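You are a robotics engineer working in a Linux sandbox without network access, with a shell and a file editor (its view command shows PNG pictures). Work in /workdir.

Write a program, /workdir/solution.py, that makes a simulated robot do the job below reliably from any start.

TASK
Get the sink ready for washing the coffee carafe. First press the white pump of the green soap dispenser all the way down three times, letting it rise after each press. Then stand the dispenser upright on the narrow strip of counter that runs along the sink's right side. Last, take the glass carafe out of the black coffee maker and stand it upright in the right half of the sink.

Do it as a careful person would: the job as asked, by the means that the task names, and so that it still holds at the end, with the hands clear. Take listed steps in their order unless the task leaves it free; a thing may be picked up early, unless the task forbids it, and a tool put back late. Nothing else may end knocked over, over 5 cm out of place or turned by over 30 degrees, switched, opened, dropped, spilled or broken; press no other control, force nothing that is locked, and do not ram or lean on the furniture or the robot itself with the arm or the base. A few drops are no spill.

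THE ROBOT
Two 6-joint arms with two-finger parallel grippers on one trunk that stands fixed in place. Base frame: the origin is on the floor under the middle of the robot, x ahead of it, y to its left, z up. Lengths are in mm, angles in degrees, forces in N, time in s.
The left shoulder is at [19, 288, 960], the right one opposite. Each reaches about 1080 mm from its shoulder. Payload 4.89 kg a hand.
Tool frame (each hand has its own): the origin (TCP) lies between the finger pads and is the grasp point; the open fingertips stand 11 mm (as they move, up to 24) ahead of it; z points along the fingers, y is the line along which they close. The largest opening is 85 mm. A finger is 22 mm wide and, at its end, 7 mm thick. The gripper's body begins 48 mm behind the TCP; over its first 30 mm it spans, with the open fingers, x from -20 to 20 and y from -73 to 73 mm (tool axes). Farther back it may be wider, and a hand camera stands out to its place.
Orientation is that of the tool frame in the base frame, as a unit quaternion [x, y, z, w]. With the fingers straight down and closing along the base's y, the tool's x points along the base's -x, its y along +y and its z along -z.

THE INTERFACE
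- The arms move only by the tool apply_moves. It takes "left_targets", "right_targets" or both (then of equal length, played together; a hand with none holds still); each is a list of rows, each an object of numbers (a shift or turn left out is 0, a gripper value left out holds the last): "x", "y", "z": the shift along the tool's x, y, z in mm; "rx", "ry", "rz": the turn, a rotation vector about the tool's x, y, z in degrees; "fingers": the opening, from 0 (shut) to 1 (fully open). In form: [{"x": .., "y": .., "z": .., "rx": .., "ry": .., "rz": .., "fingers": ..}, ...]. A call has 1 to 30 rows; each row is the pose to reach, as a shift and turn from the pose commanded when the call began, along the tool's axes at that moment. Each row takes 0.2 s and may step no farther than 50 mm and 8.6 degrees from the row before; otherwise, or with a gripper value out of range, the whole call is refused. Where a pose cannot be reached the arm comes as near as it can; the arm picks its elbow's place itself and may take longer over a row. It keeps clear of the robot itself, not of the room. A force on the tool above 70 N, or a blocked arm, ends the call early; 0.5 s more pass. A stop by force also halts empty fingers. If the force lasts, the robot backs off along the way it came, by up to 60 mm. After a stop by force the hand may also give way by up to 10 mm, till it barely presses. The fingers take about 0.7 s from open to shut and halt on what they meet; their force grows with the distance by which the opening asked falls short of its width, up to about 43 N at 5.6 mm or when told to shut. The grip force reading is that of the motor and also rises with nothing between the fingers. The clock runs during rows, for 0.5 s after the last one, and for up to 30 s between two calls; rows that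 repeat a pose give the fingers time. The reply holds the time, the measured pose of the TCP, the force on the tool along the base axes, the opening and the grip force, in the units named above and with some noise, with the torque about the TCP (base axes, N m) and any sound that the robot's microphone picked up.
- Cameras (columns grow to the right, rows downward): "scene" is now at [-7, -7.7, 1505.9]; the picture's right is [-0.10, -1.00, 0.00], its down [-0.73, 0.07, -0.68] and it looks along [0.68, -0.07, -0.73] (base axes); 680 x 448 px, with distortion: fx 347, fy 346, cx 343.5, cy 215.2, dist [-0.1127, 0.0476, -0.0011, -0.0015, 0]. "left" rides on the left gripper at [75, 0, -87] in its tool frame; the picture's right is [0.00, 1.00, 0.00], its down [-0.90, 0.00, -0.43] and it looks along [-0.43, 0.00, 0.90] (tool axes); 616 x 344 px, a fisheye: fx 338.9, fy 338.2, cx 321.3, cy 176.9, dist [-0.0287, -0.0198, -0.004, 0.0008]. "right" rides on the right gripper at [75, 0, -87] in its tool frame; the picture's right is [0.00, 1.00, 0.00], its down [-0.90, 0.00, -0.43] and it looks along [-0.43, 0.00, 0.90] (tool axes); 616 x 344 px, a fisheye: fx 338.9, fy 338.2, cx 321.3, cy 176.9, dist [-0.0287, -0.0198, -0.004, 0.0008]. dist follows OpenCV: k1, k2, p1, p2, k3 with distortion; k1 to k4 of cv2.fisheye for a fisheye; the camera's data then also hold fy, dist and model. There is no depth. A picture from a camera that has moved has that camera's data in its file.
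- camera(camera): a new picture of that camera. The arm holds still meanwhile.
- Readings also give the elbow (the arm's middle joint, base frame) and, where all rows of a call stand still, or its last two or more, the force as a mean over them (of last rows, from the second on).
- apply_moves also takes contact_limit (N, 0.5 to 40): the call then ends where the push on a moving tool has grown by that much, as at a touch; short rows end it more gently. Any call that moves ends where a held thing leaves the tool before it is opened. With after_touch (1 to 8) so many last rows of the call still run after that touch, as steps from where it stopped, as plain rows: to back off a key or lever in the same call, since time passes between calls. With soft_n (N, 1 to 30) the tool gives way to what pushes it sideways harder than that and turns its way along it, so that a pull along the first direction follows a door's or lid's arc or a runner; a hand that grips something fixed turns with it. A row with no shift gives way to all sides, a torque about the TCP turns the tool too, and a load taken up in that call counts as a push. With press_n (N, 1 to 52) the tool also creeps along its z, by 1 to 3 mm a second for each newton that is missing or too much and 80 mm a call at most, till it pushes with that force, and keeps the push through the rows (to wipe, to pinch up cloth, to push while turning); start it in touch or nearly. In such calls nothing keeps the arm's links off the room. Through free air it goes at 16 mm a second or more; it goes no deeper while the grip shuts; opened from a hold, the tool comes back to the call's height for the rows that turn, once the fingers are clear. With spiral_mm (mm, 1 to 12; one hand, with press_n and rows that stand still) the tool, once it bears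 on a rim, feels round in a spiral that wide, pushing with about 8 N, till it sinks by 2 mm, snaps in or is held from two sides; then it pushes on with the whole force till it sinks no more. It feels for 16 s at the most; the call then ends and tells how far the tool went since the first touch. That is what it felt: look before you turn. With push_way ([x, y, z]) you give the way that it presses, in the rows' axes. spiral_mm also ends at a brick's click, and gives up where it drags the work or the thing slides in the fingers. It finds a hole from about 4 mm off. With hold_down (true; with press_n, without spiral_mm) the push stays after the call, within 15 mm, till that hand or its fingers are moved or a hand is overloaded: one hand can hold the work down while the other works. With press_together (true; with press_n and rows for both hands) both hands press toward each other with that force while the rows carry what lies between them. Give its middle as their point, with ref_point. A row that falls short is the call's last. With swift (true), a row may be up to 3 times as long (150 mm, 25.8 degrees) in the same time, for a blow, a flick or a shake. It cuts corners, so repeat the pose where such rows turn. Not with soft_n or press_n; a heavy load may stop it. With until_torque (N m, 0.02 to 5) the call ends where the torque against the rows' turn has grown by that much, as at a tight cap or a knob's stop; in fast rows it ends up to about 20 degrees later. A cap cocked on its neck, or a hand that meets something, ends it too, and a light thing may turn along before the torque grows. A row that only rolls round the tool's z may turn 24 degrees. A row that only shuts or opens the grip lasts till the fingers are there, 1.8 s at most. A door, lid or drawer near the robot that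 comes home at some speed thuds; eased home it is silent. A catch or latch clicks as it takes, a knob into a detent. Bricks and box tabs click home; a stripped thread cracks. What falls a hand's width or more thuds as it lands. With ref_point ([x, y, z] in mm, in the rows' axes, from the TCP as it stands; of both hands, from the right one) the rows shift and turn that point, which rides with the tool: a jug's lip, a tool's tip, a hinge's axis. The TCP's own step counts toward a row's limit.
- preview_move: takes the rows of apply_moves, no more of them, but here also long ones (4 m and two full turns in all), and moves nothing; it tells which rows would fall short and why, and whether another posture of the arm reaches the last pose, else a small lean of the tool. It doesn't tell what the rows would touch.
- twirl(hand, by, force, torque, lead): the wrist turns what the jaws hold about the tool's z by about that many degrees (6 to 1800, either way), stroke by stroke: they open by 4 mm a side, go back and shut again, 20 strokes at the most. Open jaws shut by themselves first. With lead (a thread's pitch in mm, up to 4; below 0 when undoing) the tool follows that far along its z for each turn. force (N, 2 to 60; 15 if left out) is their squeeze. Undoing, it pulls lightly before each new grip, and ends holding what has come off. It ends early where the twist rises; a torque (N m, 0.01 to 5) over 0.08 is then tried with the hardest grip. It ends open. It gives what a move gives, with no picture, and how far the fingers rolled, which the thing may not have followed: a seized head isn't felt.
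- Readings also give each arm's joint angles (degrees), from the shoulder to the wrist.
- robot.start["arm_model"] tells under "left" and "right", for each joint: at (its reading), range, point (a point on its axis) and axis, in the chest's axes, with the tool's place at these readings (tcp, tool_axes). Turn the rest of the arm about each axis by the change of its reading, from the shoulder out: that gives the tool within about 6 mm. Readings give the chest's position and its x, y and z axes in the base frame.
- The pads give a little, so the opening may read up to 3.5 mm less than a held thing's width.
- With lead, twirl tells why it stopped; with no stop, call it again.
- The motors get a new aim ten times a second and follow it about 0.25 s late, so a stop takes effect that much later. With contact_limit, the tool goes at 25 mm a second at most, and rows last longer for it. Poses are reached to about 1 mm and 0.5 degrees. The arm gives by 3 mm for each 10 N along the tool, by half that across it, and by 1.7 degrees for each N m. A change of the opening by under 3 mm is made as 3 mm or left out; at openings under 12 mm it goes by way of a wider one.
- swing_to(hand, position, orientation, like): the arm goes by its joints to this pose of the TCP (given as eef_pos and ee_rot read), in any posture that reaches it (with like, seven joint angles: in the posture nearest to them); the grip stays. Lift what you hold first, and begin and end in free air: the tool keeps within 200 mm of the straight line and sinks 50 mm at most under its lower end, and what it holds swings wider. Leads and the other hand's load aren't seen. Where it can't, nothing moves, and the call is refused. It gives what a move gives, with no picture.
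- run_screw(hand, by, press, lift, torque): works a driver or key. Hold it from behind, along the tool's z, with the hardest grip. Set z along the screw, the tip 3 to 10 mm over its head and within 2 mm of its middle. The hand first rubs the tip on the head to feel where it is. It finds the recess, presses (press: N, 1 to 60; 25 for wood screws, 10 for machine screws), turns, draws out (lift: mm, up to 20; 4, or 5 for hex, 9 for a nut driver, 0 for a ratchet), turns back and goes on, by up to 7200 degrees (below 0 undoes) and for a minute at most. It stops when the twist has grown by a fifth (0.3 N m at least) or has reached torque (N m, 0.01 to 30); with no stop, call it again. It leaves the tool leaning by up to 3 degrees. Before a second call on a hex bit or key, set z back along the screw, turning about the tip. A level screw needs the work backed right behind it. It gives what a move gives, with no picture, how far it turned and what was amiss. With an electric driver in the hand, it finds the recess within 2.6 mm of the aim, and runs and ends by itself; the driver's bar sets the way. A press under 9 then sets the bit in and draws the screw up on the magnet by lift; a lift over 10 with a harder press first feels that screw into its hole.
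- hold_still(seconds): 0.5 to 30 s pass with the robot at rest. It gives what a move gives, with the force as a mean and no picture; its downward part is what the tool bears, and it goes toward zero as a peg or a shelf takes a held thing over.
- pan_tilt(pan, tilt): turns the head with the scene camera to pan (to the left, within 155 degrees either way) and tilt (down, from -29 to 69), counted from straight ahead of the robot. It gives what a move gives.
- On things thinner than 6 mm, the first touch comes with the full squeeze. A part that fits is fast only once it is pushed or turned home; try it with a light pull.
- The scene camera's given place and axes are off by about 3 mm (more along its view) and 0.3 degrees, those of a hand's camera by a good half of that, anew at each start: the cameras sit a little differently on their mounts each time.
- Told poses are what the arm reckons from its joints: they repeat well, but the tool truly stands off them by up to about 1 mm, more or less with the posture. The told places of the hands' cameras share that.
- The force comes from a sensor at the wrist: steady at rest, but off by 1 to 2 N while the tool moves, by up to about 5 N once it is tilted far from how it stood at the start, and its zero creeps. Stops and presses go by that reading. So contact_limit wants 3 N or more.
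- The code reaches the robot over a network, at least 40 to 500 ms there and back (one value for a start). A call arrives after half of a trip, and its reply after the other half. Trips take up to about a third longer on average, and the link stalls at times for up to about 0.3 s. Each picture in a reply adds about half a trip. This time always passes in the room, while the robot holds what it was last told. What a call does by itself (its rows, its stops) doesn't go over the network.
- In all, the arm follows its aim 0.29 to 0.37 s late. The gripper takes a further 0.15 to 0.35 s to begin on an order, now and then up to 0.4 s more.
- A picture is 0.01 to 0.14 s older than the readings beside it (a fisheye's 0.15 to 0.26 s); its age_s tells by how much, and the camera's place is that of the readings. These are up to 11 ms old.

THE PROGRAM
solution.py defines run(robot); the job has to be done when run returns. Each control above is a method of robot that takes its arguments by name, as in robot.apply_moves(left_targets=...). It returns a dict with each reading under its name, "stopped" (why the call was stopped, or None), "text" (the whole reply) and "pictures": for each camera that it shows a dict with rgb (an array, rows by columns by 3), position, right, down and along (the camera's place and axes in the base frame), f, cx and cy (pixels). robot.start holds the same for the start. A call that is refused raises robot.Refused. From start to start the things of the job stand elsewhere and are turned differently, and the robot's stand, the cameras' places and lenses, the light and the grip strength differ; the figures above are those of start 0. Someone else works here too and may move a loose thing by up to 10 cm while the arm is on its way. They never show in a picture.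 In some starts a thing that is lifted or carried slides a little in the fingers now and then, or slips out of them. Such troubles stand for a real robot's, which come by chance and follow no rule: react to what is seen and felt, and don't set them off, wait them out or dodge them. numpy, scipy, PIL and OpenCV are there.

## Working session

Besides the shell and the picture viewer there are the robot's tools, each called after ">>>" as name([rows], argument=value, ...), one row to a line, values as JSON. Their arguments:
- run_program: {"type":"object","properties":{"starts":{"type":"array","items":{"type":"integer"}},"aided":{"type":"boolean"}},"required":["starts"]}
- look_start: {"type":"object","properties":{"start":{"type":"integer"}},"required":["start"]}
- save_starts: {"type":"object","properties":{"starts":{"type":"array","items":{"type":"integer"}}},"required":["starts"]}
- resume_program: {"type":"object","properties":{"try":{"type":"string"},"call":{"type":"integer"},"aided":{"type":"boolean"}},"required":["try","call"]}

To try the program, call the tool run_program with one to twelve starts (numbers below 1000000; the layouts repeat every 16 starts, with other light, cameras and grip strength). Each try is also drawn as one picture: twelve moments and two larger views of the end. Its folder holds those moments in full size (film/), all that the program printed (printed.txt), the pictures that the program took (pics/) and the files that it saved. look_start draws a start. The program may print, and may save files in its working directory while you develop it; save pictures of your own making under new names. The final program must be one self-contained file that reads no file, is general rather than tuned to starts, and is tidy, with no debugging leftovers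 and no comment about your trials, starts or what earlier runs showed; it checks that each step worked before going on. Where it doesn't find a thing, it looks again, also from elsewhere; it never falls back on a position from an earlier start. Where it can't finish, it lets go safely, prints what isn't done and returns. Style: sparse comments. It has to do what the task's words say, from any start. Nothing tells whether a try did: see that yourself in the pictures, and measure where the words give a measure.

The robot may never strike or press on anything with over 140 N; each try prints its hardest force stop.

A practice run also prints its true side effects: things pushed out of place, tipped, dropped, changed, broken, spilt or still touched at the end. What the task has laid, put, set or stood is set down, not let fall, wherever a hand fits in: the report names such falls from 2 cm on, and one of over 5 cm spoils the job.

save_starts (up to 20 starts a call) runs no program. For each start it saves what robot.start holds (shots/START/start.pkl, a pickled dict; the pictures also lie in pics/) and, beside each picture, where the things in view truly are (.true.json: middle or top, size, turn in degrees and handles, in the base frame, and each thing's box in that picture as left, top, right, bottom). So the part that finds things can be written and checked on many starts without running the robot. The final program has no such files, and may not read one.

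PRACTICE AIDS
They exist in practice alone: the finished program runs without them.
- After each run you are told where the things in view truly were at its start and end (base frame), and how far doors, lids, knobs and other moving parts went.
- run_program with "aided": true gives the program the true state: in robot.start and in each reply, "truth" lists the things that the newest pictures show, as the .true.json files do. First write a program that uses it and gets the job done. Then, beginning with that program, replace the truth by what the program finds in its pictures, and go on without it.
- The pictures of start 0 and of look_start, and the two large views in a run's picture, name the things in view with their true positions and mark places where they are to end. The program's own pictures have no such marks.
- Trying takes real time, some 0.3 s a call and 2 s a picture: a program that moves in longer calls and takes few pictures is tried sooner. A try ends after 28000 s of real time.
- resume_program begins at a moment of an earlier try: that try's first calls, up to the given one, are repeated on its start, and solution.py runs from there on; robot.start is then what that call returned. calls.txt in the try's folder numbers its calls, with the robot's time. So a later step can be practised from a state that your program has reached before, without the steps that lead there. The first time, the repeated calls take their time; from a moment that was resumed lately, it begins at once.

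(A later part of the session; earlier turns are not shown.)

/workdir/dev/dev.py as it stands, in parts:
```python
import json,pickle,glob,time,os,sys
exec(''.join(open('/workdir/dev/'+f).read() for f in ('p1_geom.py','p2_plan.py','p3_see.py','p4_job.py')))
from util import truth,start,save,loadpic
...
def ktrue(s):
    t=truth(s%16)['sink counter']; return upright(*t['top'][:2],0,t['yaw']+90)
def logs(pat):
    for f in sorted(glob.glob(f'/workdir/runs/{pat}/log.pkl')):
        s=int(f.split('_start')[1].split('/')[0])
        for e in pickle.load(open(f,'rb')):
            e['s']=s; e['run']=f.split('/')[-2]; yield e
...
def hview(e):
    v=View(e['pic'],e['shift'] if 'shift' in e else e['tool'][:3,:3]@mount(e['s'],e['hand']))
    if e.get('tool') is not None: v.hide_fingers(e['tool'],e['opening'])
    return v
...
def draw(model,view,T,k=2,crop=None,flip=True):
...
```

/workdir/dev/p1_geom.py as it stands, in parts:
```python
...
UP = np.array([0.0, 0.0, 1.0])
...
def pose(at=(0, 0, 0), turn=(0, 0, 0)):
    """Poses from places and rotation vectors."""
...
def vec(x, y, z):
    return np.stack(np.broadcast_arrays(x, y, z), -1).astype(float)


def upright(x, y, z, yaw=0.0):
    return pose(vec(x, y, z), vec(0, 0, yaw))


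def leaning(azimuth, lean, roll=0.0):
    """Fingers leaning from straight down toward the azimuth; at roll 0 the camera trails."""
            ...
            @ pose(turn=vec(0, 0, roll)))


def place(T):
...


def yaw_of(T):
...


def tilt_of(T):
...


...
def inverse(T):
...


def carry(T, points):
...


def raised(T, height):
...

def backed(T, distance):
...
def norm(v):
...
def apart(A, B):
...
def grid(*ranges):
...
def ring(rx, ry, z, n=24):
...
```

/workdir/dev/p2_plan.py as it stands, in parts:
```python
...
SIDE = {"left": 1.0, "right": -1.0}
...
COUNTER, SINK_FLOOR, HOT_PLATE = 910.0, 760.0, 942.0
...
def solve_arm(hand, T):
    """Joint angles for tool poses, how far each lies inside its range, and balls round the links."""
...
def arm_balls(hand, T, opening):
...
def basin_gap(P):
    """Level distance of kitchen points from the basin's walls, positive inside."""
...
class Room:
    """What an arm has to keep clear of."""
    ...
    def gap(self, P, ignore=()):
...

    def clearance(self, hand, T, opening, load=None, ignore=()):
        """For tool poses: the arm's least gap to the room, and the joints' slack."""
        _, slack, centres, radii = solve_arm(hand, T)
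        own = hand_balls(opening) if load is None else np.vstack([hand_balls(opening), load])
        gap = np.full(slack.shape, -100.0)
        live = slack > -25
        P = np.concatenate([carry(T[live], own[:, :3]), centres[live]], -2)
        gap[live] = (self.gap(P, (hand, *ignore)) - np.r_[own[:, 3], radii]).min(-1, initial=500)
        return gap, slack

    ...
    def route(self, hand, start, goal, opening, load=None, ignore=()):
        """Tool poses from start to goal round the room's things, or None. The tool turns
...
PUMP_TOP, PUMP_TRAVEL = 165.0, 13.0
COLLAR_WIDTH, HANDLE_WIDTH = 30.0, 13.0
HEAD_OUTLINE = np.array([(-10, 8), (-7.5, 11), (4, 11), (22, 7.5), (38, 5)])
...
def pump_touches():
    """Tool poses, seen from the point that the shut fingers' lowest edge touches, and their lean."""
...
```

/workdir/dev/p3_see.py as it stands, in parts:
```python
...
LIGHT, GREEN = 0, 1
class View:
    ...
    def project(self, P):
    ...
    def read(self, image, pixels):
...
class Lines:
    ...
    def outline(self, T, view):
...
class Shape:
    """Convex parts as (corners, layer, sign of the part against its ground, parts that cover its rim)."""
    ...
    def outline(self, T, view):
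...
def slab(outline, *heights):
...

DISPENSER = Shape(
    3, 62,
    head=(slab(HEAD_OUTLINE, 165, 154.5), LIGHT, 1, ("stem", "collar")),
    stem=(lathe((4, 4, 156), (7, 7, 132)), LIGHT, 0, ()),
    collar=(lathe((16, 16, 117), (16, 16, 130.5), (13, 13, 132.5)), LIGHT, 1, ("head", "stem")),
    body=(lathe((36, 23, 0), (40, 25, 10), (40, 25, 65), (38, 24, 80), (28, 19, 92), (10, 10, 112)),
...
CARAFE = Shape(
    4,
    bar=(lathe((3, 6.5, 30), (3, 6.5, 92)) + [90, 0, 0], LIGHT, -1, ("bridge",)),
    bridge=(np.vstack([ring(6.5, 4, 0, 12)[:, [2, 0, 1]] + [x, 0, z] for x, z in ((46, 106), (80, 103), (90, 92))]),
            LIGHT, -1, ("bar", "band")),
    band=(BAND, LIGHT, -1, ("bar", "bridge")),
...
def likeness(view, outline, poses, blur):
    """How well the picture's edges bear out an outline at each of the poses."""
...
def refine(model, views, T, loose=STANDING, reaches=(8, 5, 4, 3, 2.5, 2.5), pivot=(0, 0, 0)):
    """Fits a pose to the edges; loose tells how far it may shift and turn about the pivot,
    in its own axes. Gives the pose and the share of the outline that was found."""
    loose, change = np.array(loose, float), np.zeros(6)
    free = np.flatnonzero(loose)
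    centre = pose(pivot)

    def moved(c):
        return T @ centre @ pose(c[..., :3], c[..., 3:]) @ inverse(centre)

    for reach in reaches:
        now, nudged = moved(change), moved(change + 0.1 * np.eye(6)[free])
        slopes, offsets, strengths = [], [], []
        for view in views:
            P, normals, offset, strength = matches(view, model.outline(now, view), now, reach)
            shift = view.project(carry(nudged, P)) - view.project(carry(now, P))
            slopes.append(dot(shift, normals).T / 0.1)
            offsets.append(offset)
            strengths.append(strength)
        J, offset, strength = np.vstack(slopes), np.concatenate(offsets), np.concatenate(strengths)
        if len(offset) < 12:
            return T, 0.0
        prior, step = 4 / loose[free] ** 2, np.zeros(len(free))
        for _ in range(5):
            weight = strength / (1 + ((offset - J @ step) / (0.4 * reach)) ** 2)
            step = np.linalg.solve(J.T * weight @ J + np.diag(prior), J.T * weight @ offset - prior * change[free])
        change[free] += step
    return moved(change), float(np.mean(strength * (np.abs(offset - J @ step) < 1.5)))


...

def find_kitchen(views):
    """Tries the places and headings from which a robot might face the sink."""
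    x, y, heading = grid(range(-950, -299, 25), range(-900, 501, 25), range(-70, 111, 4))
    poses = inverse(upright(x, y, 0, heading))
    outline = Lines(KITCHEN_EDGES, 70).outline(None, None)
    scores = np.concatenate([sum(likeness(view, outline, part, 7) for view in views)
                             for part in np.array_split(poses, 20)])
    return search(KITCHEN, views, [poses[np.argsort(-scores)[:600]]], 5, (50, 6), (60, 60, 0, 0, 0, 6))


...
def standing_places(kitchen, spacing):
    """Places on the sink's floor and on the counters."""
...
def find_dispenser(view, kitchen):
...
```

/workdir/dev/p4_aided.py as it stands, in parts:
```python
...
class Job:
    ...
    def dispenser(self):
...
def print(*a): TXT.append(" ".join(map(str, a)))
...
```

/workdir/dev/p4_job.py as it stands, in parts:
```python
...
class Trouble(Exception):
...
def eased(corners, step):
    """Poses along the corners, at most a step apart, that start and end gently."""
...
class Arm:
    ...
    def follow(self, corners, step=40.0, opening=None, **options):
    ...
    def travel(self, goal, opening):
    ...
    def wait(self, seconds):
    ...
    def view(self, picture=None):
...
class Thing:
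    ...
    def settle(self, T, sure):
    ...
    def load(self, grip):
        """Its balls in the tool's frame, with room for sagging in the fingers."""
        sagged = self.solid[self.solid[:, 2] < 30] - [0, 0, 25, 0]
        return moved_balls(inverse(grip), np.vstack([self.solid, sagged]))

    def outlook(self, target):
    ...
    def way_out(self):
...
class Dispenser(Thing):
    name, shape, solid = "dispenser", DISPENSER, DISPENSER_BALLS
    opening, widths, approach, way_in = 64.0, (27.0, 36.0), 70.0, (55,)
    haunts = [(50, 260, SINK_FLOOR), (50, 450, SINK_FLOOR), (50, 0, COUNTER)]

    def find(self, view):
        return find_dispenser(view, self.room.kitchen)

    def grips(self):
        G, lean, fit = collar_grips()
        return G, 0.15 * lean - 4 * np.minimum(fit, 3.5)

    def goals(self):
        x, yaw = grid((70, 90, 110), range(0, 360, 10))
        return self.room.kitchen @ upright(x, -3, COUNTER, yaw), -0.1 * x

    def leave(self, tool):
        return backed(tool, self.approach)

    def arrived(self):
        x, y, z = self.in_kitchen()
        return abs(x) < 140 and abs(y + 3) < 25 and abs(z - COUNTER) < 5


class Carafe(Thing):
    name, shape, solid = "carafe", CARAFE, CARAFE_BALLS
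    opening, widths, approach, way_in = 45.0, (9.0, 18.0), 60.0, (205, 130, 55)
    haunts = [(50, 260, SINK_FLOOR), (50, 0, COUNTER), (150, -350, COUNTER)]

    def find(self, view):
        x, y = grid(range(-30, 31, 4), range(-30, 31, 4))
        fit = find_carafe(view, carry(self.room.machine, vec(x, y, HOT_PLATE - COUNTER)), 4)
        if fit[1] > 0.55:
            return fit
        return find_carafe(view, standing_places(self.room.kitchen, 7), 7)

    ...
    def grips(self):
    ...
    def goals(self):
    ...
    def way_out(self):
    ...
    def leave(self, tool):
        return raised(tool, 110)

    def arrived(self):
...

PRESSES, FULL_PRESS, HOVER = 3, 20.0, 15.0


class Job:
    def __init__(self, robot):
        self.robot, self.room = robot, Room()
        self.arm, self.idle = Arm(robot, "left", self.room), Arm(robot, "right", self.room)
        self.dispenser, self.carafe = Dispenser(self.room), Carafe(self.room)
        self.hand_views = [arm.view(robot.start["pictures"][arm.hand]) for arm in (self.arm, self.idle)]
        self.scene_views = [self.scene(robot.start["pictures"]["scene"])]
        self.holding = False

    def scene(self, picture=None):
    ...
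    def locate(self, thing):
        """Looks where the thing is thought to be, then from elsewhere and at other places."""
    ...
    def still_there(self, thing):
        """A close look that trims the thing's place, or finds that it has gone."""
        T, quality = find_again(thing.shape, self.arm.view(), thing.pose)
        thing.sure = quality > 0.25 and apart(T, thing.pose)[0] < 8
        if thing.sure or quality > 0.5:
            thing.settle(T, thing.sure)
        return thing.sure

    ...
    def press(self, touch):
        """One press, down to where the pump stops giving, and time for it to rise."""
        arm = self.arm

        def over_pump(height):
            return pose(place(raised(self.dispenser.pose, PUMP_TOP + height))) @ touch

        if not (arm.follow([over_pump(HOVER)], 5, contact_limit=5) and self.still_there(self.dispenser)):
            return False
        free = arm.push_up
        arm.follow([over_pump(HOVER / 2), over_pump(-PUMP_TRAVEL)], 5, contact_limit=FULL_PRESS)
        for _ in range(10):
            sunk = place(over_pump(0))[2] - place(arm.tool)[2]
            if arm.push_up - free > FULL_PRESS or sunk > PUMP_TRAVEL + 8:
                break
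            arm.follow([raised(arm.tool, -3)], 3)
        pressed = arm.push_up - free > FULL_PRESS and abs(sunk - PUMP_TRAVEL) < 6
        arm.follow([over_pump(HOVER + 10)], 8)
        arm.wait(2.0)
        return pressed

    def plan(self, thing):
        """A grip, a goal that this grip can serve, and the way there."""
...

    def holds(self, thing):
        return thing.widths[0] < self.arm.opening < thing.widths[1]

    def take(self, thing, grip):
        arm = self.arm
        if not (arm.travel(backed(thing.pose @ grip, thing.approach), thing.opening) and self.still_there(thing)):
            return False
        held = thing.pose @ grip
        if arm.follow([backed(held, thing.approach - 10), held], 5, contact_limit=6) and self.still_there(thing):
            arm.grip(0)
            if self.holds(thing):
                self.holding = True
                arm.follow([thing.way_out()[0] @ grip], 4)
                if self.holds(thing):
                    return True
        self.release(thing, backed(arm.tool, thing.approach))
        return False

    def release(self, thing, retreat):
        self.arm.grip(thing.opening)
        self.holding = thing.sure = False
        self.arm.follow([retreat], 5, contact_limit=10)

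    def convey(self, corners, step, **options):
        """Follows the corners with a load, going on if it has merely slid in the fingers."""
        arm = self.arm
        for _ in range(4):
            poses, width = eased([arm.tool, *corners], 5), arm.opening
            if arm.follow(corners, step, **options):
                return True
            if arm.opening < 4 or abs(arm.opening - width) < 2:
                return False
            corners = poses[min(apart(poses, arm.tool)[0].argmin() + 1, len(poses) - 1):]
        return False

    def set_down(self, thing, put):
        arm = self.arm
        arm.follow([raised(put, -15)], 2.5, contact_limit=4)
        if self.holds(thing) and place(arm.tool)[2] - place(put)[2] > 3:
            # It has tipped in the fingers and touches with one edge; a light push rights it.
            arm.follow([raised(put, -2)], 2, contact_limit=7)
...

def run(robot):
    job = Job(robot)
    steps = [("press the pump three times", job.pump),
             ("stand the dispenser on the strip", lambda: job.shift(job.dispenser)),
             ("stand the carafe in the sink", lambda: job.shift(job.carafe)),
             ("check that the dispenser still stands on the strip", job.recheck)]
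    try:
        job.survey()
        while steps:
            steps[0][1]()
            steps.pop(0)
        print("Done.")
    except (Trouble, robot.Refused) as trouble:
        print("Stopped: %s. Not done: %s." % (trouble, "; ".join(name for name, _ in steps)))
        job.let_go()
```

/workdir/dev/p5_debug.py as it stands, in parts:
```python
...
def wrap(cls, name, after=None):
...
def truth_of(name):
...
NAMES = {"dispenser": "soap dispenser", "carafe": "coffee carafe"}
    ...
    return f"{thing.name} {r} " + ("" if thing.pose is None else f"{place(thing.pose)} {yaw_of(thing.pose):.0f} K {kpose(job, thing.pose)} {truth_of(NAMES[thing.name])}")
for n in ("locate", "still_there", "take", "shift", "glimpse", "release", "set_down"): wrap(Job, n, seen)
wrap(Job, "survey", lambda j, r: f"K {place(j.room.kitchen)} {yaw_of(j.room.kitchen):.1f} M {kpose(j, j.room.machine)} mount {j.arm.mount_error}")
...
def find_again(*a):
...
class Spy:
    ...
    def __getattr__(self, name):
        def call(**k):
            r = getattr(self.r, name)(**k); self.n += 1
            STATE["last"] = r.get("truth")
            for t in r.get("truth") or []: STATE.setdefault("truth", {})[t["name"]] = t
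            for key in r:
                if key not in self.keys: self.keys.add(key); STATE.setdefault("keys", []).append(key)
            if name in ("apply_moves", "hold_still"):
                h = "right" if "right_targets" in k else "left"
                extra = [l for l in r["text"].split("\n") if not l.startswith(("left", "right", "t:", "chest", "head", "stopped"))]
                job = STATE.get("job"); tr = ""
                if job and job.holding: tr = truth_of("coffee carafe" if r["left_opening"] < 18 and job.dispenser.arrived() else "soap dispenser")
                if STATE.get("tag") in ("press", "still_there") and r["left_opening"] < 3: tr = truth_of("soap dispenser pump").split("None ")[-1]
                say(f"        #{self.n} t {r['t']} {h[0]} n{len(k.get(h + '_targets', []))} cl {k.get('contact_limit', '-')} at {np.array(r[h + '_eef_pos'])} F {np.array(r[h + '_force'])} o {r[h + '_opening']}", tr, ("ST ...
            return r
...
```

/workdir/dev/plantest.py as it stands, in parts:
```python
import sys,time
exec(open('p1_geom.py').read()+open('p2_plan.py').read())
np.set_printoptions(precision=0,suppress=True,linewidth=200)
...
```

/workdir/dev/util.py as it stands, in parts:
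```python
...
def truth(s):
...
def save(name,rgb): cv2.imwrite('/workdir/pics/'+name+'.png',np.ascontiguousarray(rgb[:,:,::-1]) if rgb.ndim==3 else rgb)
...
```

>>> resume_program(try="010_start101", call=45, aided=true)

```text
start 101: the program ran to its end; ended at 712 s after 315 calls; force stops 0; side effects: hand soap is still touched; picture: runs/017_start101/film.png
truly, at the start (base frame, mm): soap dispenser pump middle [556.0, 710.0, 918.0], slid to -0.0 (shut 0.0, open 13.0); soap dispenser middle [563.0, 704.0, 828.0], turned -39.0 degrees; sink counter top [630.0, 415.0, 910.0], turned -90.0 degrees; coffee carafe middle [827.0, 135.0, 997.0], turned -177.0 degrees; kitchen sink top [690.0, 639.0, 760.0], turned -90.0 degrees
truly, at the end (base frame, mm): soap dispenser pump middle [733.0, 414.0, 1068.0], slid to -0.0 (shut 0.0, open 13.0); soap dispenser middle [741.0, 409.0, 979.0], turned -30.0 degrees; sink counter top [630.0, 415.0, 910.0], turned -90.0 degrees; coffee carafe middle [827.0, 135.0, 997.0], turned -177.0 degrees; kitchen sink top [690.0, 639.0, 760.0], turned -90.0 degrees; paper towel roll middle [875.0, 305.0, 1057.0], turned -90.0 degrees; soap refill bottle middle [925.0, 422.0, 1034.0], turned -75.0 degrees; lid middle [925.0, 422.0, 1153.0], turned -75.0 degrees; lid middle [930.0, 535.0, 1096.0], turned -80.0 degrees; dish soap bottle middle [930.0, 535.0, 1007.0], turned -80.0 degrees; drip coffee maker cord middle [946.0, 282.0, 1055.0]; coffee maker switch middle [811.0, 206.0, 927.0], turned to -0.0 degrees (shut 0.0, open 14.0); drip coffee maker plug middle [982.0, 382.0, 1255.0], turned -90.0 degrees; sink stopper middle [932.0, 650.0, 932.0], turned -90.0 degrees; drip coffee maker middle [863.0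, 107.0, 1032.0], turned -152.0 degrees; coffee maker lid middle [865.0, 106.0, 1161.0], turned to -0.0 degrees (shut 0.0, open 58.0)
truly, parts that move: soap dispenser pump slides from 0 (shut) to 13 (open) mm: -0 at the start, -0 to 0.3 on the way, -0 at the end; coffee maker switch turns from 0 (shut) to 14 (open) degrees: -0 at the start, -0 to -0 on the way, -0 at the end; coffee maker lid turns from 0 (shut) to 58 (open) degrees: -0 at the start, -0 to -0 on the way, -0 at the end
quick 16[] 1[] 1[] 18[] 26[] 8[] 1[] 4[] 5[]
wait1 5[-3.2] 1[-2.0] 1[-2.3] 4[-2.2] 1[-1.5] 1[-2.2] 18[-2.2] 1[-2.9] 1[-2.4]
borne 1[-2.7, -0.7, 2.5] 1[-2.7, -0.5, 2.7] 20[-2.4, -0.3, 2.9] 1[-2.1, 0.4] 1[-2.2, 0.2] 1[-2.0, 0.1] 1[-1.6, 0.3] 1[-2.1, 0.4] 1[-2.0, 0.1]
borne3 2[-2.2, 0.0] 1[-2.8, -0.5, 2.6] 1[-2.0, 0.1] 1[-1.6, 0.7] 1[-1.7, 0.4] 1[-1.7, 0.3] 1[-1.5, 0.8] 1[-2.1, 0.4] 1[-2.2, 0.3]
```

```bash
cd /workdir/dev
cat > t18.py <<'E'
from dev import *
ims=[]
for run,i in (('011_start101',9),('010_start101',17)):
    L=list(logs(run)); e=L[i]; v=hview(e); K=upright(630,415,0,0)
    T,q=find_dispenser(v,K); print(len(L),place(T),yaw_of(T),q)
    ims.append(draw(DISPENSER,v,T,3,(450,450)))
    T0=upright(742,413,910,151) if i==9 else upright(759,435,910,141)
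    T,q=refine(DISPENSER,[v],T0); print(' from truth',place(T),yaw_of(T),q)
    ims.append(draw(DISPENSER,v,T,3,(450,450)))
    places = standing_places(K, 4)
    pixels = v.project(places[:, None] + ring(18, 18, 82, 8))
    green = (v.read(v.layers[GREEN], pixels) > 0.3).mean(1)
    P=places[green > max(0.2, 0.6 * green.max())]
    print(green.max(), len(P), norm(P-place(T0)).min(), green[norm(places-place(T0)).argmin()])
save('o',sheet(ims,4))
E
python t18.py
```

```text
17 [728.6 419.8 910. ] 127.62554529476512 0.34724112625029013
 from truth [741.8 411.3 910. ] 152.61561787107536 0.7511665575023306
1.0 28 6.324555320336759 0.5
19 [759.3 433.5 910. ] 142.54129018756552 0.7990849919594043
 from truth [759.3 433.5 910. ] 142.5715212474293 0.7990517605275814
0.875 31 8.06225774829855 0.375
```

View /workdir/pics/o.png

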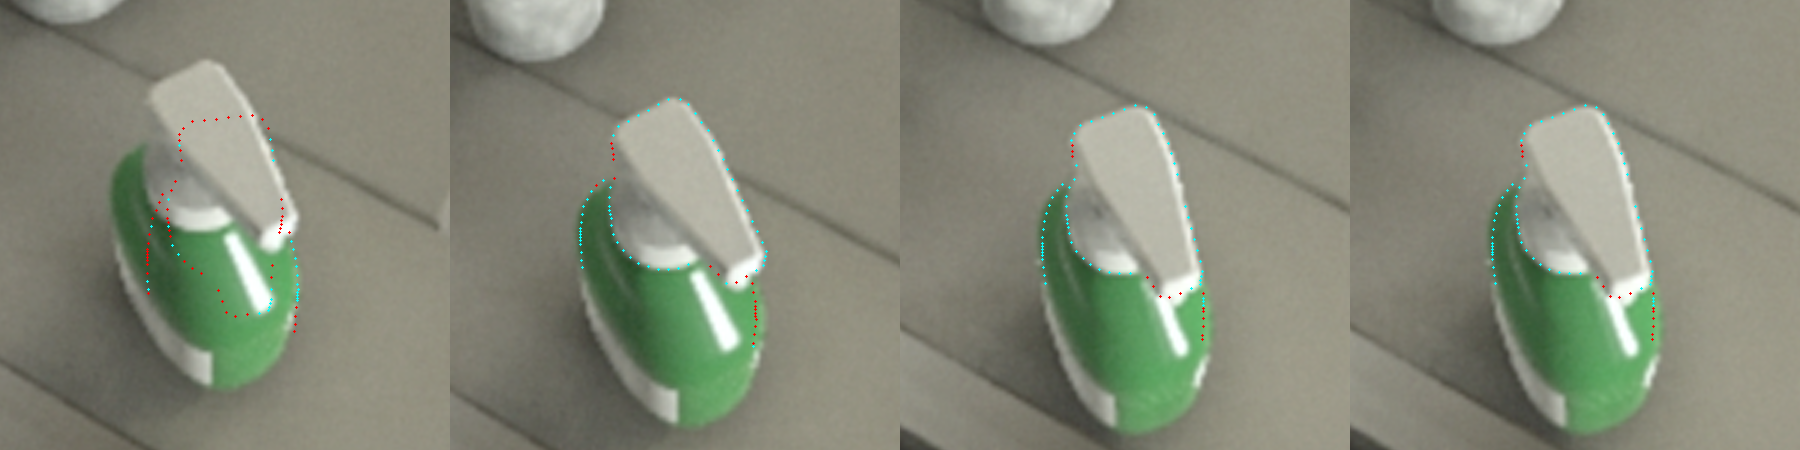

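```bash
cd /workdir/dev; cat > t19.py <<'E'
from dev import *
import re
from multiprocessing import Pool
items=[]
for f in sorted(glob.glob('/workdir/runs/0*/log.txt')):
    run=f.split('/')[-2]
    if int(run[:3])<7: continue
    L=open(f).read().split('\n'); pic=None
    for j,l in enumerate(L):
        s=l.strip()
        if s.startswith('picture'): pic=int(s.split()[1])
        m=re.match(r'(still_there|locate) (\w+) (True|None) \[\s*([-\d. ]+)\] (-?\d+)',s)
        if m: items.append((run,pic,m.group(1),m.group(2),[float(x) for x in m.group(4).split()],float(m.group(5))))
pickle.dump(items,open('/tmp/items.pkl','wb'))
def one(run):
    L=list(logs(run)); out=[]; rng=np.random.default_rng(int(run[:3])+len(run))
    for r,pic,kind,name,P,yaw in items:
        if r!=run or kind!='still_there': continue
        v=hview(L[pic]); T=upright(*P,yaw); M=DISPENSER if name=='dispenser' else CARAFE
        U,q=find_again(M,v,T)
        a=rng.uniform(0,2*np.pi); d=rng.uniform(15,100); W=pose(vec(d*np.cos(a),d*np.sin(a),0))@T
        U2,q2=find_again(M,v,W)
        out.append((run,pic,name,q,d,q2,apart(U2,W)[0],apart(U2,T)[0]))
    return out
with Pool(8) as p: R=sum(p.map(one,sorted({i[0] for i in items})),[])
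pickle.dump(R,open('/tmp/again.pkl','wb'))
print(len(R)); 
for r in sorted(R,key=lambda r:r[3])[:8]: print(r[:3],round(r[3],2))
print('false stays'); 
for r in R:
    if r[6]<8 and r[5]>.12: print(r[:3],np.round(r[4:],2))
print('wrong and confident',[(r[2],round(r[5],2),round(r[7])) for r in R if r[5]>.5 and r[7]>6])
E
nproc; python t19.py
```

```text
2
250
('010_start103', 8, 'dispenser') 0.3
('010_start109', 8, 'dispenser') 0.34
('008_start23', 8, 'dispenser') 0.35
('007_start13', 7, 'dispenser') 0.41
('010_start109', 7, 'dispenser') 0.43
('007_start11', 7, 'dispenser') 0.44
('007_start11', 8, 'dispenser') 0.46
('010_start107', 8, 'dispenser') 0.48
false stays
('008_start18', 12, 'carafe') [67.7  0.3  4.8 65.3]
('008_start19', 12, 'carafe') [67.7  0.3  4.9 65.3]
('008_start21', 12, 'carafe') [67.7  0.3  3.1 65.1]
('008_start23', 12, 'carafe') [67.7  0.3  5.3 64.2]
('008_start24', 12, 'carafe') [67.7  0.3  6.1 64.4]
('009_start15', 12, 'carafe') [83.6  0.2  4.1 79.6]
('009_start6', 12, 'carafe') [67.7  0.3  4.5 64.2]
('009_start8', 12, 'carafe') [67.7  0.3  4.2 68.1]
('009_start9', 12, 'carafe') [67.7  0.3  3.4 64.4]
wrong and confident []
```

```bash
cd /workdir/dev; cat > t20.py <<'E'
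from dev import *
R=pickle.load(open('/tmp/again.pkl','rb')); items=pickle.load(open('/tmp/items.pkl','rb'))
for n in ('dispenser','carafe'):
    print(n,'true',np.percentile([r[3] for r in R if r[2]==n],[0,5,25,50])*100,'junk',np.percentile([r[5] for r in R if r[2]==n and r[7]>10],[50,90,99,100])*100)
ims=[]
for r in sorted(R,key=lambda r:r[3])[:6]:
    it=[i for i in items if i[:2]==r[:2] and i[2]=='still_there'][0]
    e=list(logs(r[0]))[r[1]]; v=hview(e); T,q=find_again(DISPENSER,v,upright(*it[4],it[5]))
    ims.append(draw(DISPENSER,v,T,2,(420,520)))
save('o',sheet(ims,3))
E
python t20.py
```

```text
dispenser true [30.1 53.5 71.3 78.3] junk [14.2 23.7 32.8 38.2]
carafe true [58.3 62.7 72.5 79.9] junk [25.  31.4 35.6 36.7]
```

View /workdir/pics/o.png

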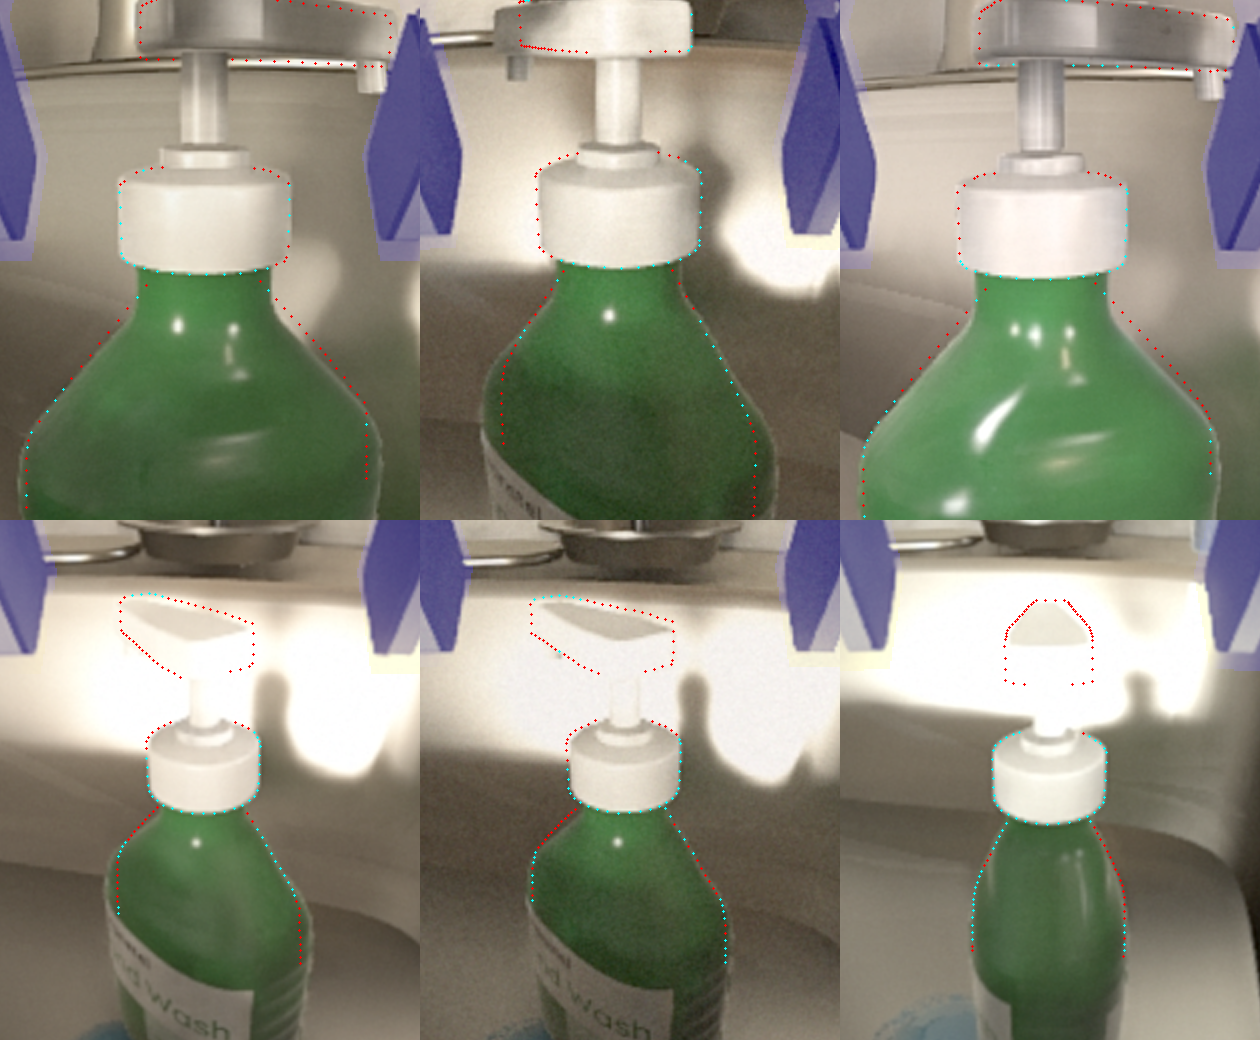

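```bash
cd /workdir/dev; python - <<'E'
s=open('p4_job.py').read()
def rep(a,b,n=1):
    global s
    assert s.count(a)==n,(a,s.count(a))
    s=s.replace(a,b)
rep("""    opening, widths, approach, way_in = 64.0, (27.0, 36.0), 70.0, (55,)
""","""    opening, widths, approach, way_in, faintest = 64.0, (27.0, 36.0), 70.0, (55,), 0.15
""")
rep("""    opening, widths, approach, way_in = 45.0, (9.0, 18.0), 60.0, (205, 130, 55)
""","""    opening, widths, approach, way_in, faintest = 45.0, (9.0, 18.0), 60.0, (205, 130, 55), 0.45
""")
rep("thing.sure = quality > 0.25 and","thing.sure = quality > thing.faintest and")
rep("grid((70, 90, 110), range(0, 360, 10))","grid((60, 80, 100), range(0, 360, 10))")
a=s.index("    def holds(self"); b=s.index("def run(robot)")
s=s[:a]+'''    def holds(self, thing):
        return thing.widths[0] < self.arm.opening < thing.widths[1]

    def take(self, thing, grip):
        arm = self.arm
        if not (arm.travel(backed(thing.pose @ grip, thing.approach), thing.opening) and self.still_there(thing)):
            return False
        held = thing.pose @ grip
        if arm.follow([backed(held, thing.approach - 10), held], 5, contact_limit=6) and self.still_there(thing):
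            arm.grip(0)
            self.holding = self.holds(thing)
        if not self.holding:
            self.release(thing, backed(arm.tool, thing.approach))
        return self.holding

    def release(self, thing, retreat):
        arm = self.arm
        if self.holding:
            arm.grip(arm.opening + 3)
        arm.grip(thing.opening)
        self.holding = thing.sure = False
        arm.follow([retreat], 5, contact_limit=10)

    def convey(self, corners, step, **options):
        """Follows the corners with a load, going on if it has merely slid in the fingers."""
        arm = self.arm
        for _ in range(4):
            poses, width = eased([arm.tool, *corners], 5), arm.opening
            arrived = arm.follow(corners, step, **options)
            if arm.stopped:
                arm.grip(0)
            self.holding = arm.opening > EMPTY
            if arrived or not self.holding or abs(arm.opening - width) < 2:
                return arrived and self.holding
            corners = poses[min(apart(poses, arm.tool)[0].argmin() + 1, len(poses) - 1):]
        return False

    def set_down(self, height):
        """Lowers the load until what is under it bears its weight; the tool is expected at this height then."""
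        arm = self.arm
        arm.wait(0.5)
        hanging = arm.push_up
        arm.follow([raised(arm.tool, height - 20 - place(arm.tool)[2])], 2.5, contact_limit=4)
        if arm.stopped and place(arm.tool)[2] > height + 3:
            # It may have tipped in the fingers and touch with one edge; a light push rights it.
            arm.follow([raised(arm.tool, height - 2 - place(arm.tool)[2])], 2, contact_limit=7)
        for _ in range(8):
            arm.wait(1.0)
            if arm.push_up - hanging > BORNE or arm.opening < EMPTY:
                return True
            arm.follow([raised(arm.tool, -1)], 2)
        return False

    def shift(self, thing):
        arm = self.arm
        for _ in range(7):
            if not thing.sure:
                self.locate(thing)
            if thing.arrived():
                return
            grip, goal, way = self.plan(thing)
            if not self.take(thing, grip):
                continue
            out = [T @ grip for T in thing.way_out()]
            if self.convey(out, 5, contact_limit=10) and self.convey(way, 25):
                rest, retreat = goal, thing.leave
            else:
                rest, retreat = thing.pose, lambda tool: backed(tool, thing.approach)
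                if self.holding:
                    poses = eased([*out, *way], 5)
                    self.convey([*poses[apart(poses, arm.tool)[0].argmin()::-1], out[0]], 10)
            if not self.holding:
                thing.settle(self.room.landing(arm.tool @ inverse(grip)), False)
                continue
            if not self.set_down(place(rest @ grip)[2]):
                raise Trouble("nothing bears the " + thing.name)
            thing.settle(rest, False)
            self.release(thing, retreat(arm.tool))
        raise Trouble("the %s wouldn't stay where it belongs" % thing.name)

    def recheck(self):
        self.dispenser.sure = False
        self.shift(self.dispenser)

    def let_go(self):
        """Stands a held thing on what is under it, and lifts the hand clear."""
        arm = self.arm
        if self.holding and self.set_down(SINK_FLOOR):
            arm.grip(arm.opening + 3)
            arm.grip(arm.opening + 30)
            arm.follow([raised(arm.tool, 60)], 5, contact_limit=10)


'''+s[b:]
rep("PRESSES, FULL_PRESS, HOVER = 3, 20.0, 15.0\n","PRESSES, FULL_PRESS, HOVER = 3, 20.0, 15.0\nEMPTY, BORNE = 4.0, 2.3\n")
open('p4_job.py','w').write(s)
s=open('p3_see.py').read()
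rep("max(0.2, 0.6 * green.max())","max(0.2, 0.35 * green.max())")
rep("\n\n\n\ndef find_kitchen","\n\n\ndef find_kitchen")
open('p3_see.py','w').write(s)
s=open('p2_plan.py').read()
rep('''    def clearance(self, hand''','''    def landing(self, T):
        """Where a thing would stand after falling from this pose."""
        P = place(T) - np.arange(0, place(T)[2], 2.0)[:, None] * UP
        return pose(P[(self.gap(P, self.things) < 0).argmax()], (0, 0, yaw_of(T)))

    def clearance(self, hand''')
rep("COLLAR_WIDTH, HANDLE_WIDTH = 30.0, 13.0","COLLAR_WIDTH = 30.0")
open('p2_plan.py','w').write(s)
E
grep -h "left the tool\|leaves\|STOP" ../runs/00[3-6]*/printed.txt ../runs/00[3-9]*/log.txt 2>/dev/null | grep -v "changed by as much" | cut -c1-420 | head -8; cat plantest.py
```

```text
   stop stopped in row 5 (left hand): the held thing left the tool; the commanded pose is now the measured o
import sys,time
exec(open('p1_geom.py').read()+open('p2_plan.py').read())
np.set_printoptions(precision=0,suppress=True,linewidth=200)
def room_for(u,v,h):
    r=Room(); r.kitchen=inverse(upright(u,v,0,h)); r.machine=r.kitchen@upright(219,-280,910,118); return r
stands=[(u,v,h) for h in (0,45) for u in (-530,-580,-630) for v in (-415,-465,-515)]
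if __name__=='__main__':
    print(solve_arm('left',pose([447.0,158.4,1203.5],[0,180,0]))[:2],solve_arm('right',pose([386.1,35.6,1256.8],[0,180,0]))[:2])
    G,lean,fit=collar_grips()
    az=np.round(np.degrees(np.arctan2(-G[:,0,1],G[:,1,1])))*-1
    for l in range(0,61,5): print(l,sorted(set((int(-a)%360,round(f)) for a,f in zip(az[lean==l],fit[lean==l]) if 0<=-a%360<=90)))
    H,hl=handle_grips()
    for st in stands:
        r=room_for(*st); C=r.kitchen@upright(220.5,-279,942,183)
        out=[]
        for hand in SIDE:
            m=r.merit(hand,[C@H,backed(C@H,60)],40)
            res=[]
            for du in (-100,100):
                r.put('d',r.kitchen@upright(du,0,910,0),DISPENSER_BALLS)
                x,y,yaw=grid((0,30,60,90,120),(200,225,250),range(90,300,10))
                S=r.kitchen@upright(x,y,760,yaw)
                ms=np.array([r.merit(hand,[S@g,raised(S@g,90),raised(S@g,180)],35).max() for g in H])
                t=np.minimum(m,ms); k=t.argmax(); res.append((int(t[k]),int(hl[k]),int(k%2)))
            out.append((hand,int(m.max()),res))
        print(st,out)
```

```bash
cd /workdir/dev; cat > t21.py <<'E'
from dev import *
items=pickle.load(open('/tmp/items.pkl','rb'))
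HEAD=Shape(2,head=DISPENSER.parts['head'][:3]+((),))
R=[]
for run in sorted({i[0] for i in items}):
    L=list(logs(run))
    for r,pic,kind,name,P,yaw in items:
        if r==run and kind=='still_there' and name=='dispenser' and L[pic]['opening']<3 and pic>3:
            v=hview(L[pic]); T=upright(*P,yaw)
            d=np.arange(-13,14)
            s=likeness(v,HEAD.outline(T,v),raised(T,-d),1.5)
            R.append(s)
R=np.array(R); print(len(R))
top=R[:,12:16].max(1); low=R[:,18:].max(1)
print('top',np.percentile(top,[0,5,25,50])*100,'low',np.percentile(low,[50,95,100])*100,'low-top max',np.sort(low-top)[-6:]*100)
print('best depth',np.unique(d[R.argmax(1)],return_counts=True))
for k in (6,10,13):
    S=R[:,13-k:27-k]; m=S[:,5:].max(1)-S[:,:3].max(1); print('if sunk by',k,np.percentile(m,[0,5,25,50])*100)
E
python t21.py
```

```text
93
top [48.1 52.5 86.7 94.6] low [36.1 94.3 95.9] low-top max [-3.3 -3.1 -2.6 -2.4 -2.1 -1.8]
best depth (array([-1,  0,  1,  2,  3]), array([12, 51, 23,  4,  3]))
if sunk by 6 [ 5.5 12.  30.8 36.7]
if sunk by 10 [19.2 24.2 57.8 73.1]
if sunk by 13 [34.5 37.5 68.6 97.8]
```

```bash
cd /workdir/dev; python - <<'E'
s=open('p4_job.py').read()
def rep(a,b,n=1):
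    global s
    assert s.count(a)==n,(a,s.count(a))
    s=s.replace(a,b)
rep('''        sagged = self.solid[self.solid[:, 2] < 30] - [0, 0, 25, 0]
''','''        sagged = self.solid[self.solid[:, 2] < 30]
        sagged[:, 2] -= 20 + 0.25 * norm(sagged[:, :2] - place(grip)[:2])
''')
rep("(205, 130, 55), 0.45","(205, 135, 70), 0.45")
rep('''        return raised(tool, 110)
''','''        in_sink = (place(tool)[..., 2] < COUNTER)[..., None, None]
        return np.where(in_sink, raised(tool, 110), backed(tool, self.approach))
''')
rep('''        arm.wait(2.0)
        return pressed
''','''        for _ in range(5):
            arm.wait(2.0)
            if not pump_is_down(arm.view(), self.dispenser.pose):
                return pressed
        raise Trouble("the pump doesn't rise")
''')
a=s.index("    def take(self"); b=s.index("def run(robot)")
s=s[:a]+'''    def take(self, thing, grip):
        arm = self.arm
        if not (arm.travel(backed(thing.pose @ grip, thing.approach), thing.opening) and self.still_there(thing)):
            return False
        held = thing.pose @ grip
        if arm.follow([backed(held, thing.approach - 10), held], 5, contact_limit=6) and self.still_there(thing):
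            arm.grip(0)
            if self.holds(thing):
                self.held = thing
                return True
        self.release(thing)
        return False

    def release(self, thing):
        arm = self.arm
        if self.held:
            arm.grip(arm.opening + 3)
        arm.grip(thing.opening)
        self.held, thing.sure = None, False
        arm.follow([thing.leave(arm.tool)], 5, contact_limit=10)

    def convey(self, corners, step, **options):
        """Follows the corners with a load, going on if it has merely slid in the fingers."""
        arm = self.arm
        for _ in range(4):
            poses, width = eased([arm.tool, *corners], 5), arm.opening
            arrived = arm.follow(corners, step, **options)
            if arm.stopped:
                arm.grip(0)
            if arm.opening < EMPTY:
                self.held = None
                return False
            if arrived or abs(arm.opening - width) < 2:
                return arrived
            corners = poses[min(apart(poses, arm.tool)[0].argmin() + 1, len(poses) - 1):]
        return False

    def set_down(self, height):
        """Lowers the load until its weight is borne, which should happen with the tool at this height."""
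        arm = self.arm

        def tool_at(z):
            return raised(arm.tool, z - place(arm.tool)[2])

        arm.wait(0.5)
        hanging = arm.push_up
        arm.follow([tool_at(height - 20)], 2.5, contact_limit=4)
        if self.holds(self.held) and 3 < place(arm.tool)[2] - height < 45:
            # It may have tipped in the fingers and touch with one edge; a light push rights it.
            arm.follow([tool_at(height - 2)], 2, contact_limit=7)
        for _ in range(8):
            arm.wait(1.0)
            if arm.push_up - hanging > BORNE or arm.opening < EMPTY:
                return True
            arm.follow([raised(arm.tool, -1)], 2)
        return False

    def shift(self, thing):
        arm = self.arm
        for _ in range(7):
            if not thing.sure:
                self.locate(thing)
            if thing.arrived():
                return
            grip, goal, way = self.plan(thing)
            if not self.take(thing, grip):
                continue
            out = [T @ grip for T in thing.way_out()]
            if not (self.convey(out, 5, contact_limit=10) and self.convey(way, 25)):
                goal = thing.pose
                if self.held:
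                    poses = eased([*out, *way], 5)
                    self.convey(poses[apart(poses, arm.tool)[0].argmin()::-1], 10)
            if not self.held:
                goal = self.room.landing(arm.tool @ inverse(grip))
            elif not self.set_down(place(goal @ grip)[2]):
                raise Trouble("nothing bears the " + thing.name)
            thing.settle(goal, False)
            self.release(thing)
        raise Trouble("the %s wouldn't stay where it belongs" % thing.name)

    def recheck(self):
        self.dispenser.sure = False
        self.shift(self.dispenser)

    def let_go(self):
        """Stands a held thing on what is under it, and takes the hand away."""
        if self.held and self.set_down(SINK_FLOOR):
            self.release(self.held)


'''+s[b:]
rep("        self.holding = False\n","        self.held = None\n")
open('p4_job.py','w').write(s)
s=open('p3_see.py').read()
rep('''DISPENSER = Shape(
    3, 62,
    head=(slab(HEAD_OUTLINE, 165, 154.5), LIGHT, 1, ("stem", "collar")),''','''HEAD = slab(HEAD_OUTLINE, PUMP_TOP, PUMP_TOP - 10.5)
PUMP = Shape(2, head=(HEAD, LIGHT, 1, ()))
DISPENSER = Shape(
    3, 62,
    head=(HEAD, LIGHT, 1, ("stem", "collar")),''')
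s=s.rstrip('\n')+'''


def pump_is_down(view, T):
    scores = likeness(view, PUMP.outline(T, view), raised(T, -np.arange(PUMP_TRAVEL + 1)), 1.5)
    return scores[4:].max() > max(scores[:3].max() + 0.12, 0.45)
'''
open('p3_see.py','w').write(s)
s=open('p5_debug.py').read()
rep("job.holding","job.held")
rep('for n in ("locate", "still_there", "take", "shift", "glimpse", "release", "set_down"): wrap(Job, n, seen)','for n in ("locate", "still_there", "take", "shift", "glimpse", "release"): wrap(Job, n, seen)\nwrap(Job, "set_down")')
rep('''truth_of("coffee carafe" if r["left_opening"] < 18 and job.dispenser.arrived() else "soap dispenser")''','truth_of(NAMES[job.held.name])')
open('p5_debug.py','w').write(s)
E
cat > cover.py <<'E'
from dev import *
from multiprocessing import Pool
class FakeArm: hand='left'
def one(seed):
    rng=np.random.default_rng(seed)
    u,v,h=rng.choice([-530,-580,-630]),rng.choice([-415,-465,-515]),rng.choice([0,45])
    room=Room(); room.kitchen=K=inverse(upright(u,v,0,h)); room.machine=K@upright(219,-280,910,118)
    room.things['right']=arm_balls('right',pose((200,-620,1175))@leaning(-30,0),85)
    j=Job.__new__(Job); j.room=room; j.arm=FakeArm(); d=j.dispenser=Dispenser(room); c=j.carafe=Carafe(room)
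    c.settle(K@upright(219,-279,942,183),True)
    while True:
        x,y,yaw=rng.uniform(-110,230),rng.uniform(110,YMAX),rng.uniform(0,360)
        T=upright(x,y,760,yaw)
        if basin_gap(carry(T,ring(40,25,10))).min()>3: break
    d.settle(K@T,True)
    touches,lean=pump_touches()
    on_top = pose(place(raised(d.pose, PUMP_TOP))) @ touches
    path = [raised(on_top, -16), raised(on_top, HOVER), backed(raised(on_top, HOVER), 50)]
    merit = room.merit('left', path, 0, ignore=[d.name]); k=np.where(merit>0,merit-0.25*lean,-np.inf).argmax()
    j.arm.tool=path[-1][k]; res=[int(u),int(v),int(h),round(x),round(y),round(yaw),'pump',round(merit.max())]
    try:
        g,goal,way=j.plan(d); res+=['disp',round(room.merit('left',[(d.pose@g)[None]],64,ignore=[d.name])[0])]
        d.settle(goal,True); j.arm.tool=backed(goal@g,70)
        g,goal,way=j.plan(c); T=eased([c.way_out()[-1]@g,*way],10)
        res+=['carafe',round(room.clearance('left',T,18,c.load(g),[c.name])[0].min())]
    except Trouble as t: res+=['FAIL',str(t)]
    return res
YMAX=float(sys.argv[2])
with Pool(2) as p: R=p.map(one,range(int(sys.argv[1])))
bad=[r for r in R if 'FAIL' in r or r[7]<=0]
print(len(R),'bad',len(bad))
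for r in sorted(bad,key=lambda r:r[4]): print(r)
print('carafe way gap',np.percentile([r[-1] for r in R if 'FAIL' not in r],[0,10,50]))
E
python - <<'E'
import sys; sys.argv=['x']
exec(open('/workdir/dev/dev.py').read())
for s in range(16):
    t=truth(s)['soap dispenser']; print(carry(inverse(ktrue(s)),[t['centre']])[0][:2].round(),end=' ')
E
time python cover.py 120 420
```

```text
[ 67. 268.] [ 28. 257.] [ 52. 251.] [103. 271.] [ 20. 229.] [-67. 289.] [112. 205.] [177. 285.] [154. 200.] [  7. 186.] [ -8. 216.] [ 67. 202.] [-47. 218.] [144. 214.] [ 45. 306.] [-37. 309.] 120 bad 7
[-580, -415, 45, -27, 175, 304, 'pump', 30, 'FAIL', 'there is no way to move the dispenser']
[-630, -515, 45, 166, 191, 28, 'pump', -36, 'FAIL', 'there is no way to move the dispenser']
[-630, -465, 45, 200, 298, 263, 'pump', -119, 'FAIL', 'there is no way to move the dispenser']
[-580, -515, 45, 95, 351, 258, 'pump', 25, 'FAIL', 'there is no way to move the dispenser']
[-630, -465, 45, 150, 362, 184, 'pump', -100, 'FAIL', 'there is no way to move the dispenser']
[-630, -465, 45, 64, 411, 221, 'pump', 9, 'FAIL', 'there is no way to move the dispenser']
[-630, -515, 45, 76, 412, 85, 'pump', -100, 'FAIL', 'there is no way to move the dispenser']
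carafe way gap [5.  6.2 9. ]
real	1m44.792s
user	3m11.606s
sys	0m10.571s
```

```bash
cd /workdir/dev; cat > t22.py <<'E'
from dev import *
cases=[[-580,-415,45,-27,175,304],[-630,-515,45,166,191,28],[-630,-465,45,200,298,263],[-580,-515,45,95,351,258],[-630,-465,45,150,362,184],[-630,-465,45,64,411,221],[-630,-465,45,-47,218,-69]]
for u,v,h,x,y,yaw in cases:
  for hand in SIDE:
    room=Room(); room.kitchen=K=inverse(upright(u,v,0,h)); room.machine=K@upright(219,-280,910,118)
    o='right' if hand=='left' else 'left'
    room.things[o]=arm_balls(o,pose((200,SIDE[o]*620,1175))@leaning(SIDE[o]*30,0),85)
    d=Dispenser(room); Carafe(room).settle(K@upright(219,-279,942,183),True); d.settle(K@upright(x,y,760,yaw),True)
    touches,lean=pump_touches()
    on_top = pose(place(raised(d.pose, PUMP_TOP))) @ touches
    pm = room.merit(hand, [raised(on_top, -16), raised(on_top, HOVER), backed(raised(on_top, HOVER), 50)], 0, ignore=[d.name])
    (grips,gc),(goals,_),out=d.grips(),d.goals(),d.way_out(); held=d.pose@grips
    taking=room.merit(hand,[backed(held,70),held,*(T@grips for T in out)],64,ignore=[d.name])
    res=[]
    for k in np.argsort(-taking+gc)[:400]:
        if taking[k]>0 and len(res)<7:
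            put=goals@grips[k]; m=room.merit(hand,[put,d.leave(put),raised(put,55)],64,ignore=[d.name])
            j=m.argmax(); r=room.route(hand,out[-1]@grips[k],raised(put[j],55),36,d.load(grips[k]),[d.name])
            res.append((round(180-tilt_of(grips[k])),round(taking[k]),round(m.max()),round(solve_arm(hand,held[k])[0][5]),round(solve_arm(hand,put[j])[0][5]),round(room.clearance(hand,(out[-1]@grips[k])[None],36,d.load(grips[k]),[d.name])[0][0]),'ok' if r else 'NO'))
    print((u,v,h,x,y),hand,'pump',round(pm.max()),'grips',(taking>0).sum(),round(taking.max()),*res)
E
python t22.py
```

```text
(-580, -415, 45, -27, 175) left pump 30 grips 224 30 (0, 30, -111, -82, -13, 30, 'NO') (0, 30, -111, 98, 167, 30, 'NO') (0, 30, -111, -82, -13, 30, 'NO') (0, 30, -111, 98, 167, 30, 'NO') (5, 30, -100, -81, 106, 30, 'NO') (5, 30, -100, 99, -74, 30, 'NO') (5, 30, -100, -84, -13, 30, 'NO')
(-580, -415, 45, -27, 175) right pump 30 grips 101 30 (5, 30, -44, -58, 3, 30, 'ok') (5, 30, -44, 122, -177, 30, 'NO') (10, 30, -32, -59, 3, 30, 'ok') (10, 30, -32, 121, -177, 30, 'NO') (15, 30, -22, -60, 4, 30, 'ok') (15, 30, -22, 120, -176, 30, 'NO') (5, 30, -44, -48, 3, 30, 'ok')
(-630, -515, 45, 166, 191) left pump -37 grips 0 -27
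(-630, -515, 45, 166, 191) right pump 5 grips 1 5 (50, 5, 30, -164, -134, 26, 'ok')
(-630, -465, 45, 200, 298) left pump -118 grips 0 -101
(-630, -465, 45, 200, 298) right pump -100 grips 0 -100
(-580, -515, 45, 95, 351) left pump 25 grips 0 -3
(-580, -515, 45, 95, 351) right pump -126 grips 0 -108
(-630, -465, 45, 150, 362) left pump -100 grips 0 -100
(-630, -465, 45, 150, 362) right pump -124 grips 0 -106
(-630, -465, 45, 64, 411) left pump 9 grips 0 -10
(-630, -465, 45, 64, 411) right pump -151 grips 0 -162
(-630, -465, 45, -47, 218) left pump 30 grips 77 30 (35, 26, 30, -103, 144, 29, 'NO') (40, 27, 30, -103, 134, 28, 'ok') (25, 29, 2, 94, 164, 30, 'ok') (30, 27, 24, 93, 154, 30, 'ok') (30, 30, 24, 104, 154, 30, 'ok') (30, 22, 24, -104, 154, 30, 'ok') (35, 23, 30, 91, 144, 29, 'ok')
(-630, -465, 45, -47, 218) right pump 30 grips 41 30 (30, 30, 30, 135, -144, 30, 'NO') (35, 30, 30, 136, -121, 29, 'ok') (35, 30, 30, 147, -121, 29, 'ok') (35, 30, 30, 124, -121, 29, 'ok') (25, 30, 15, 145, -154, 30, 'NO') (40, 30, 30, 136, -95, 28, 'NO') (40, 30, 30, 125, -95, 28, 'NO')
```

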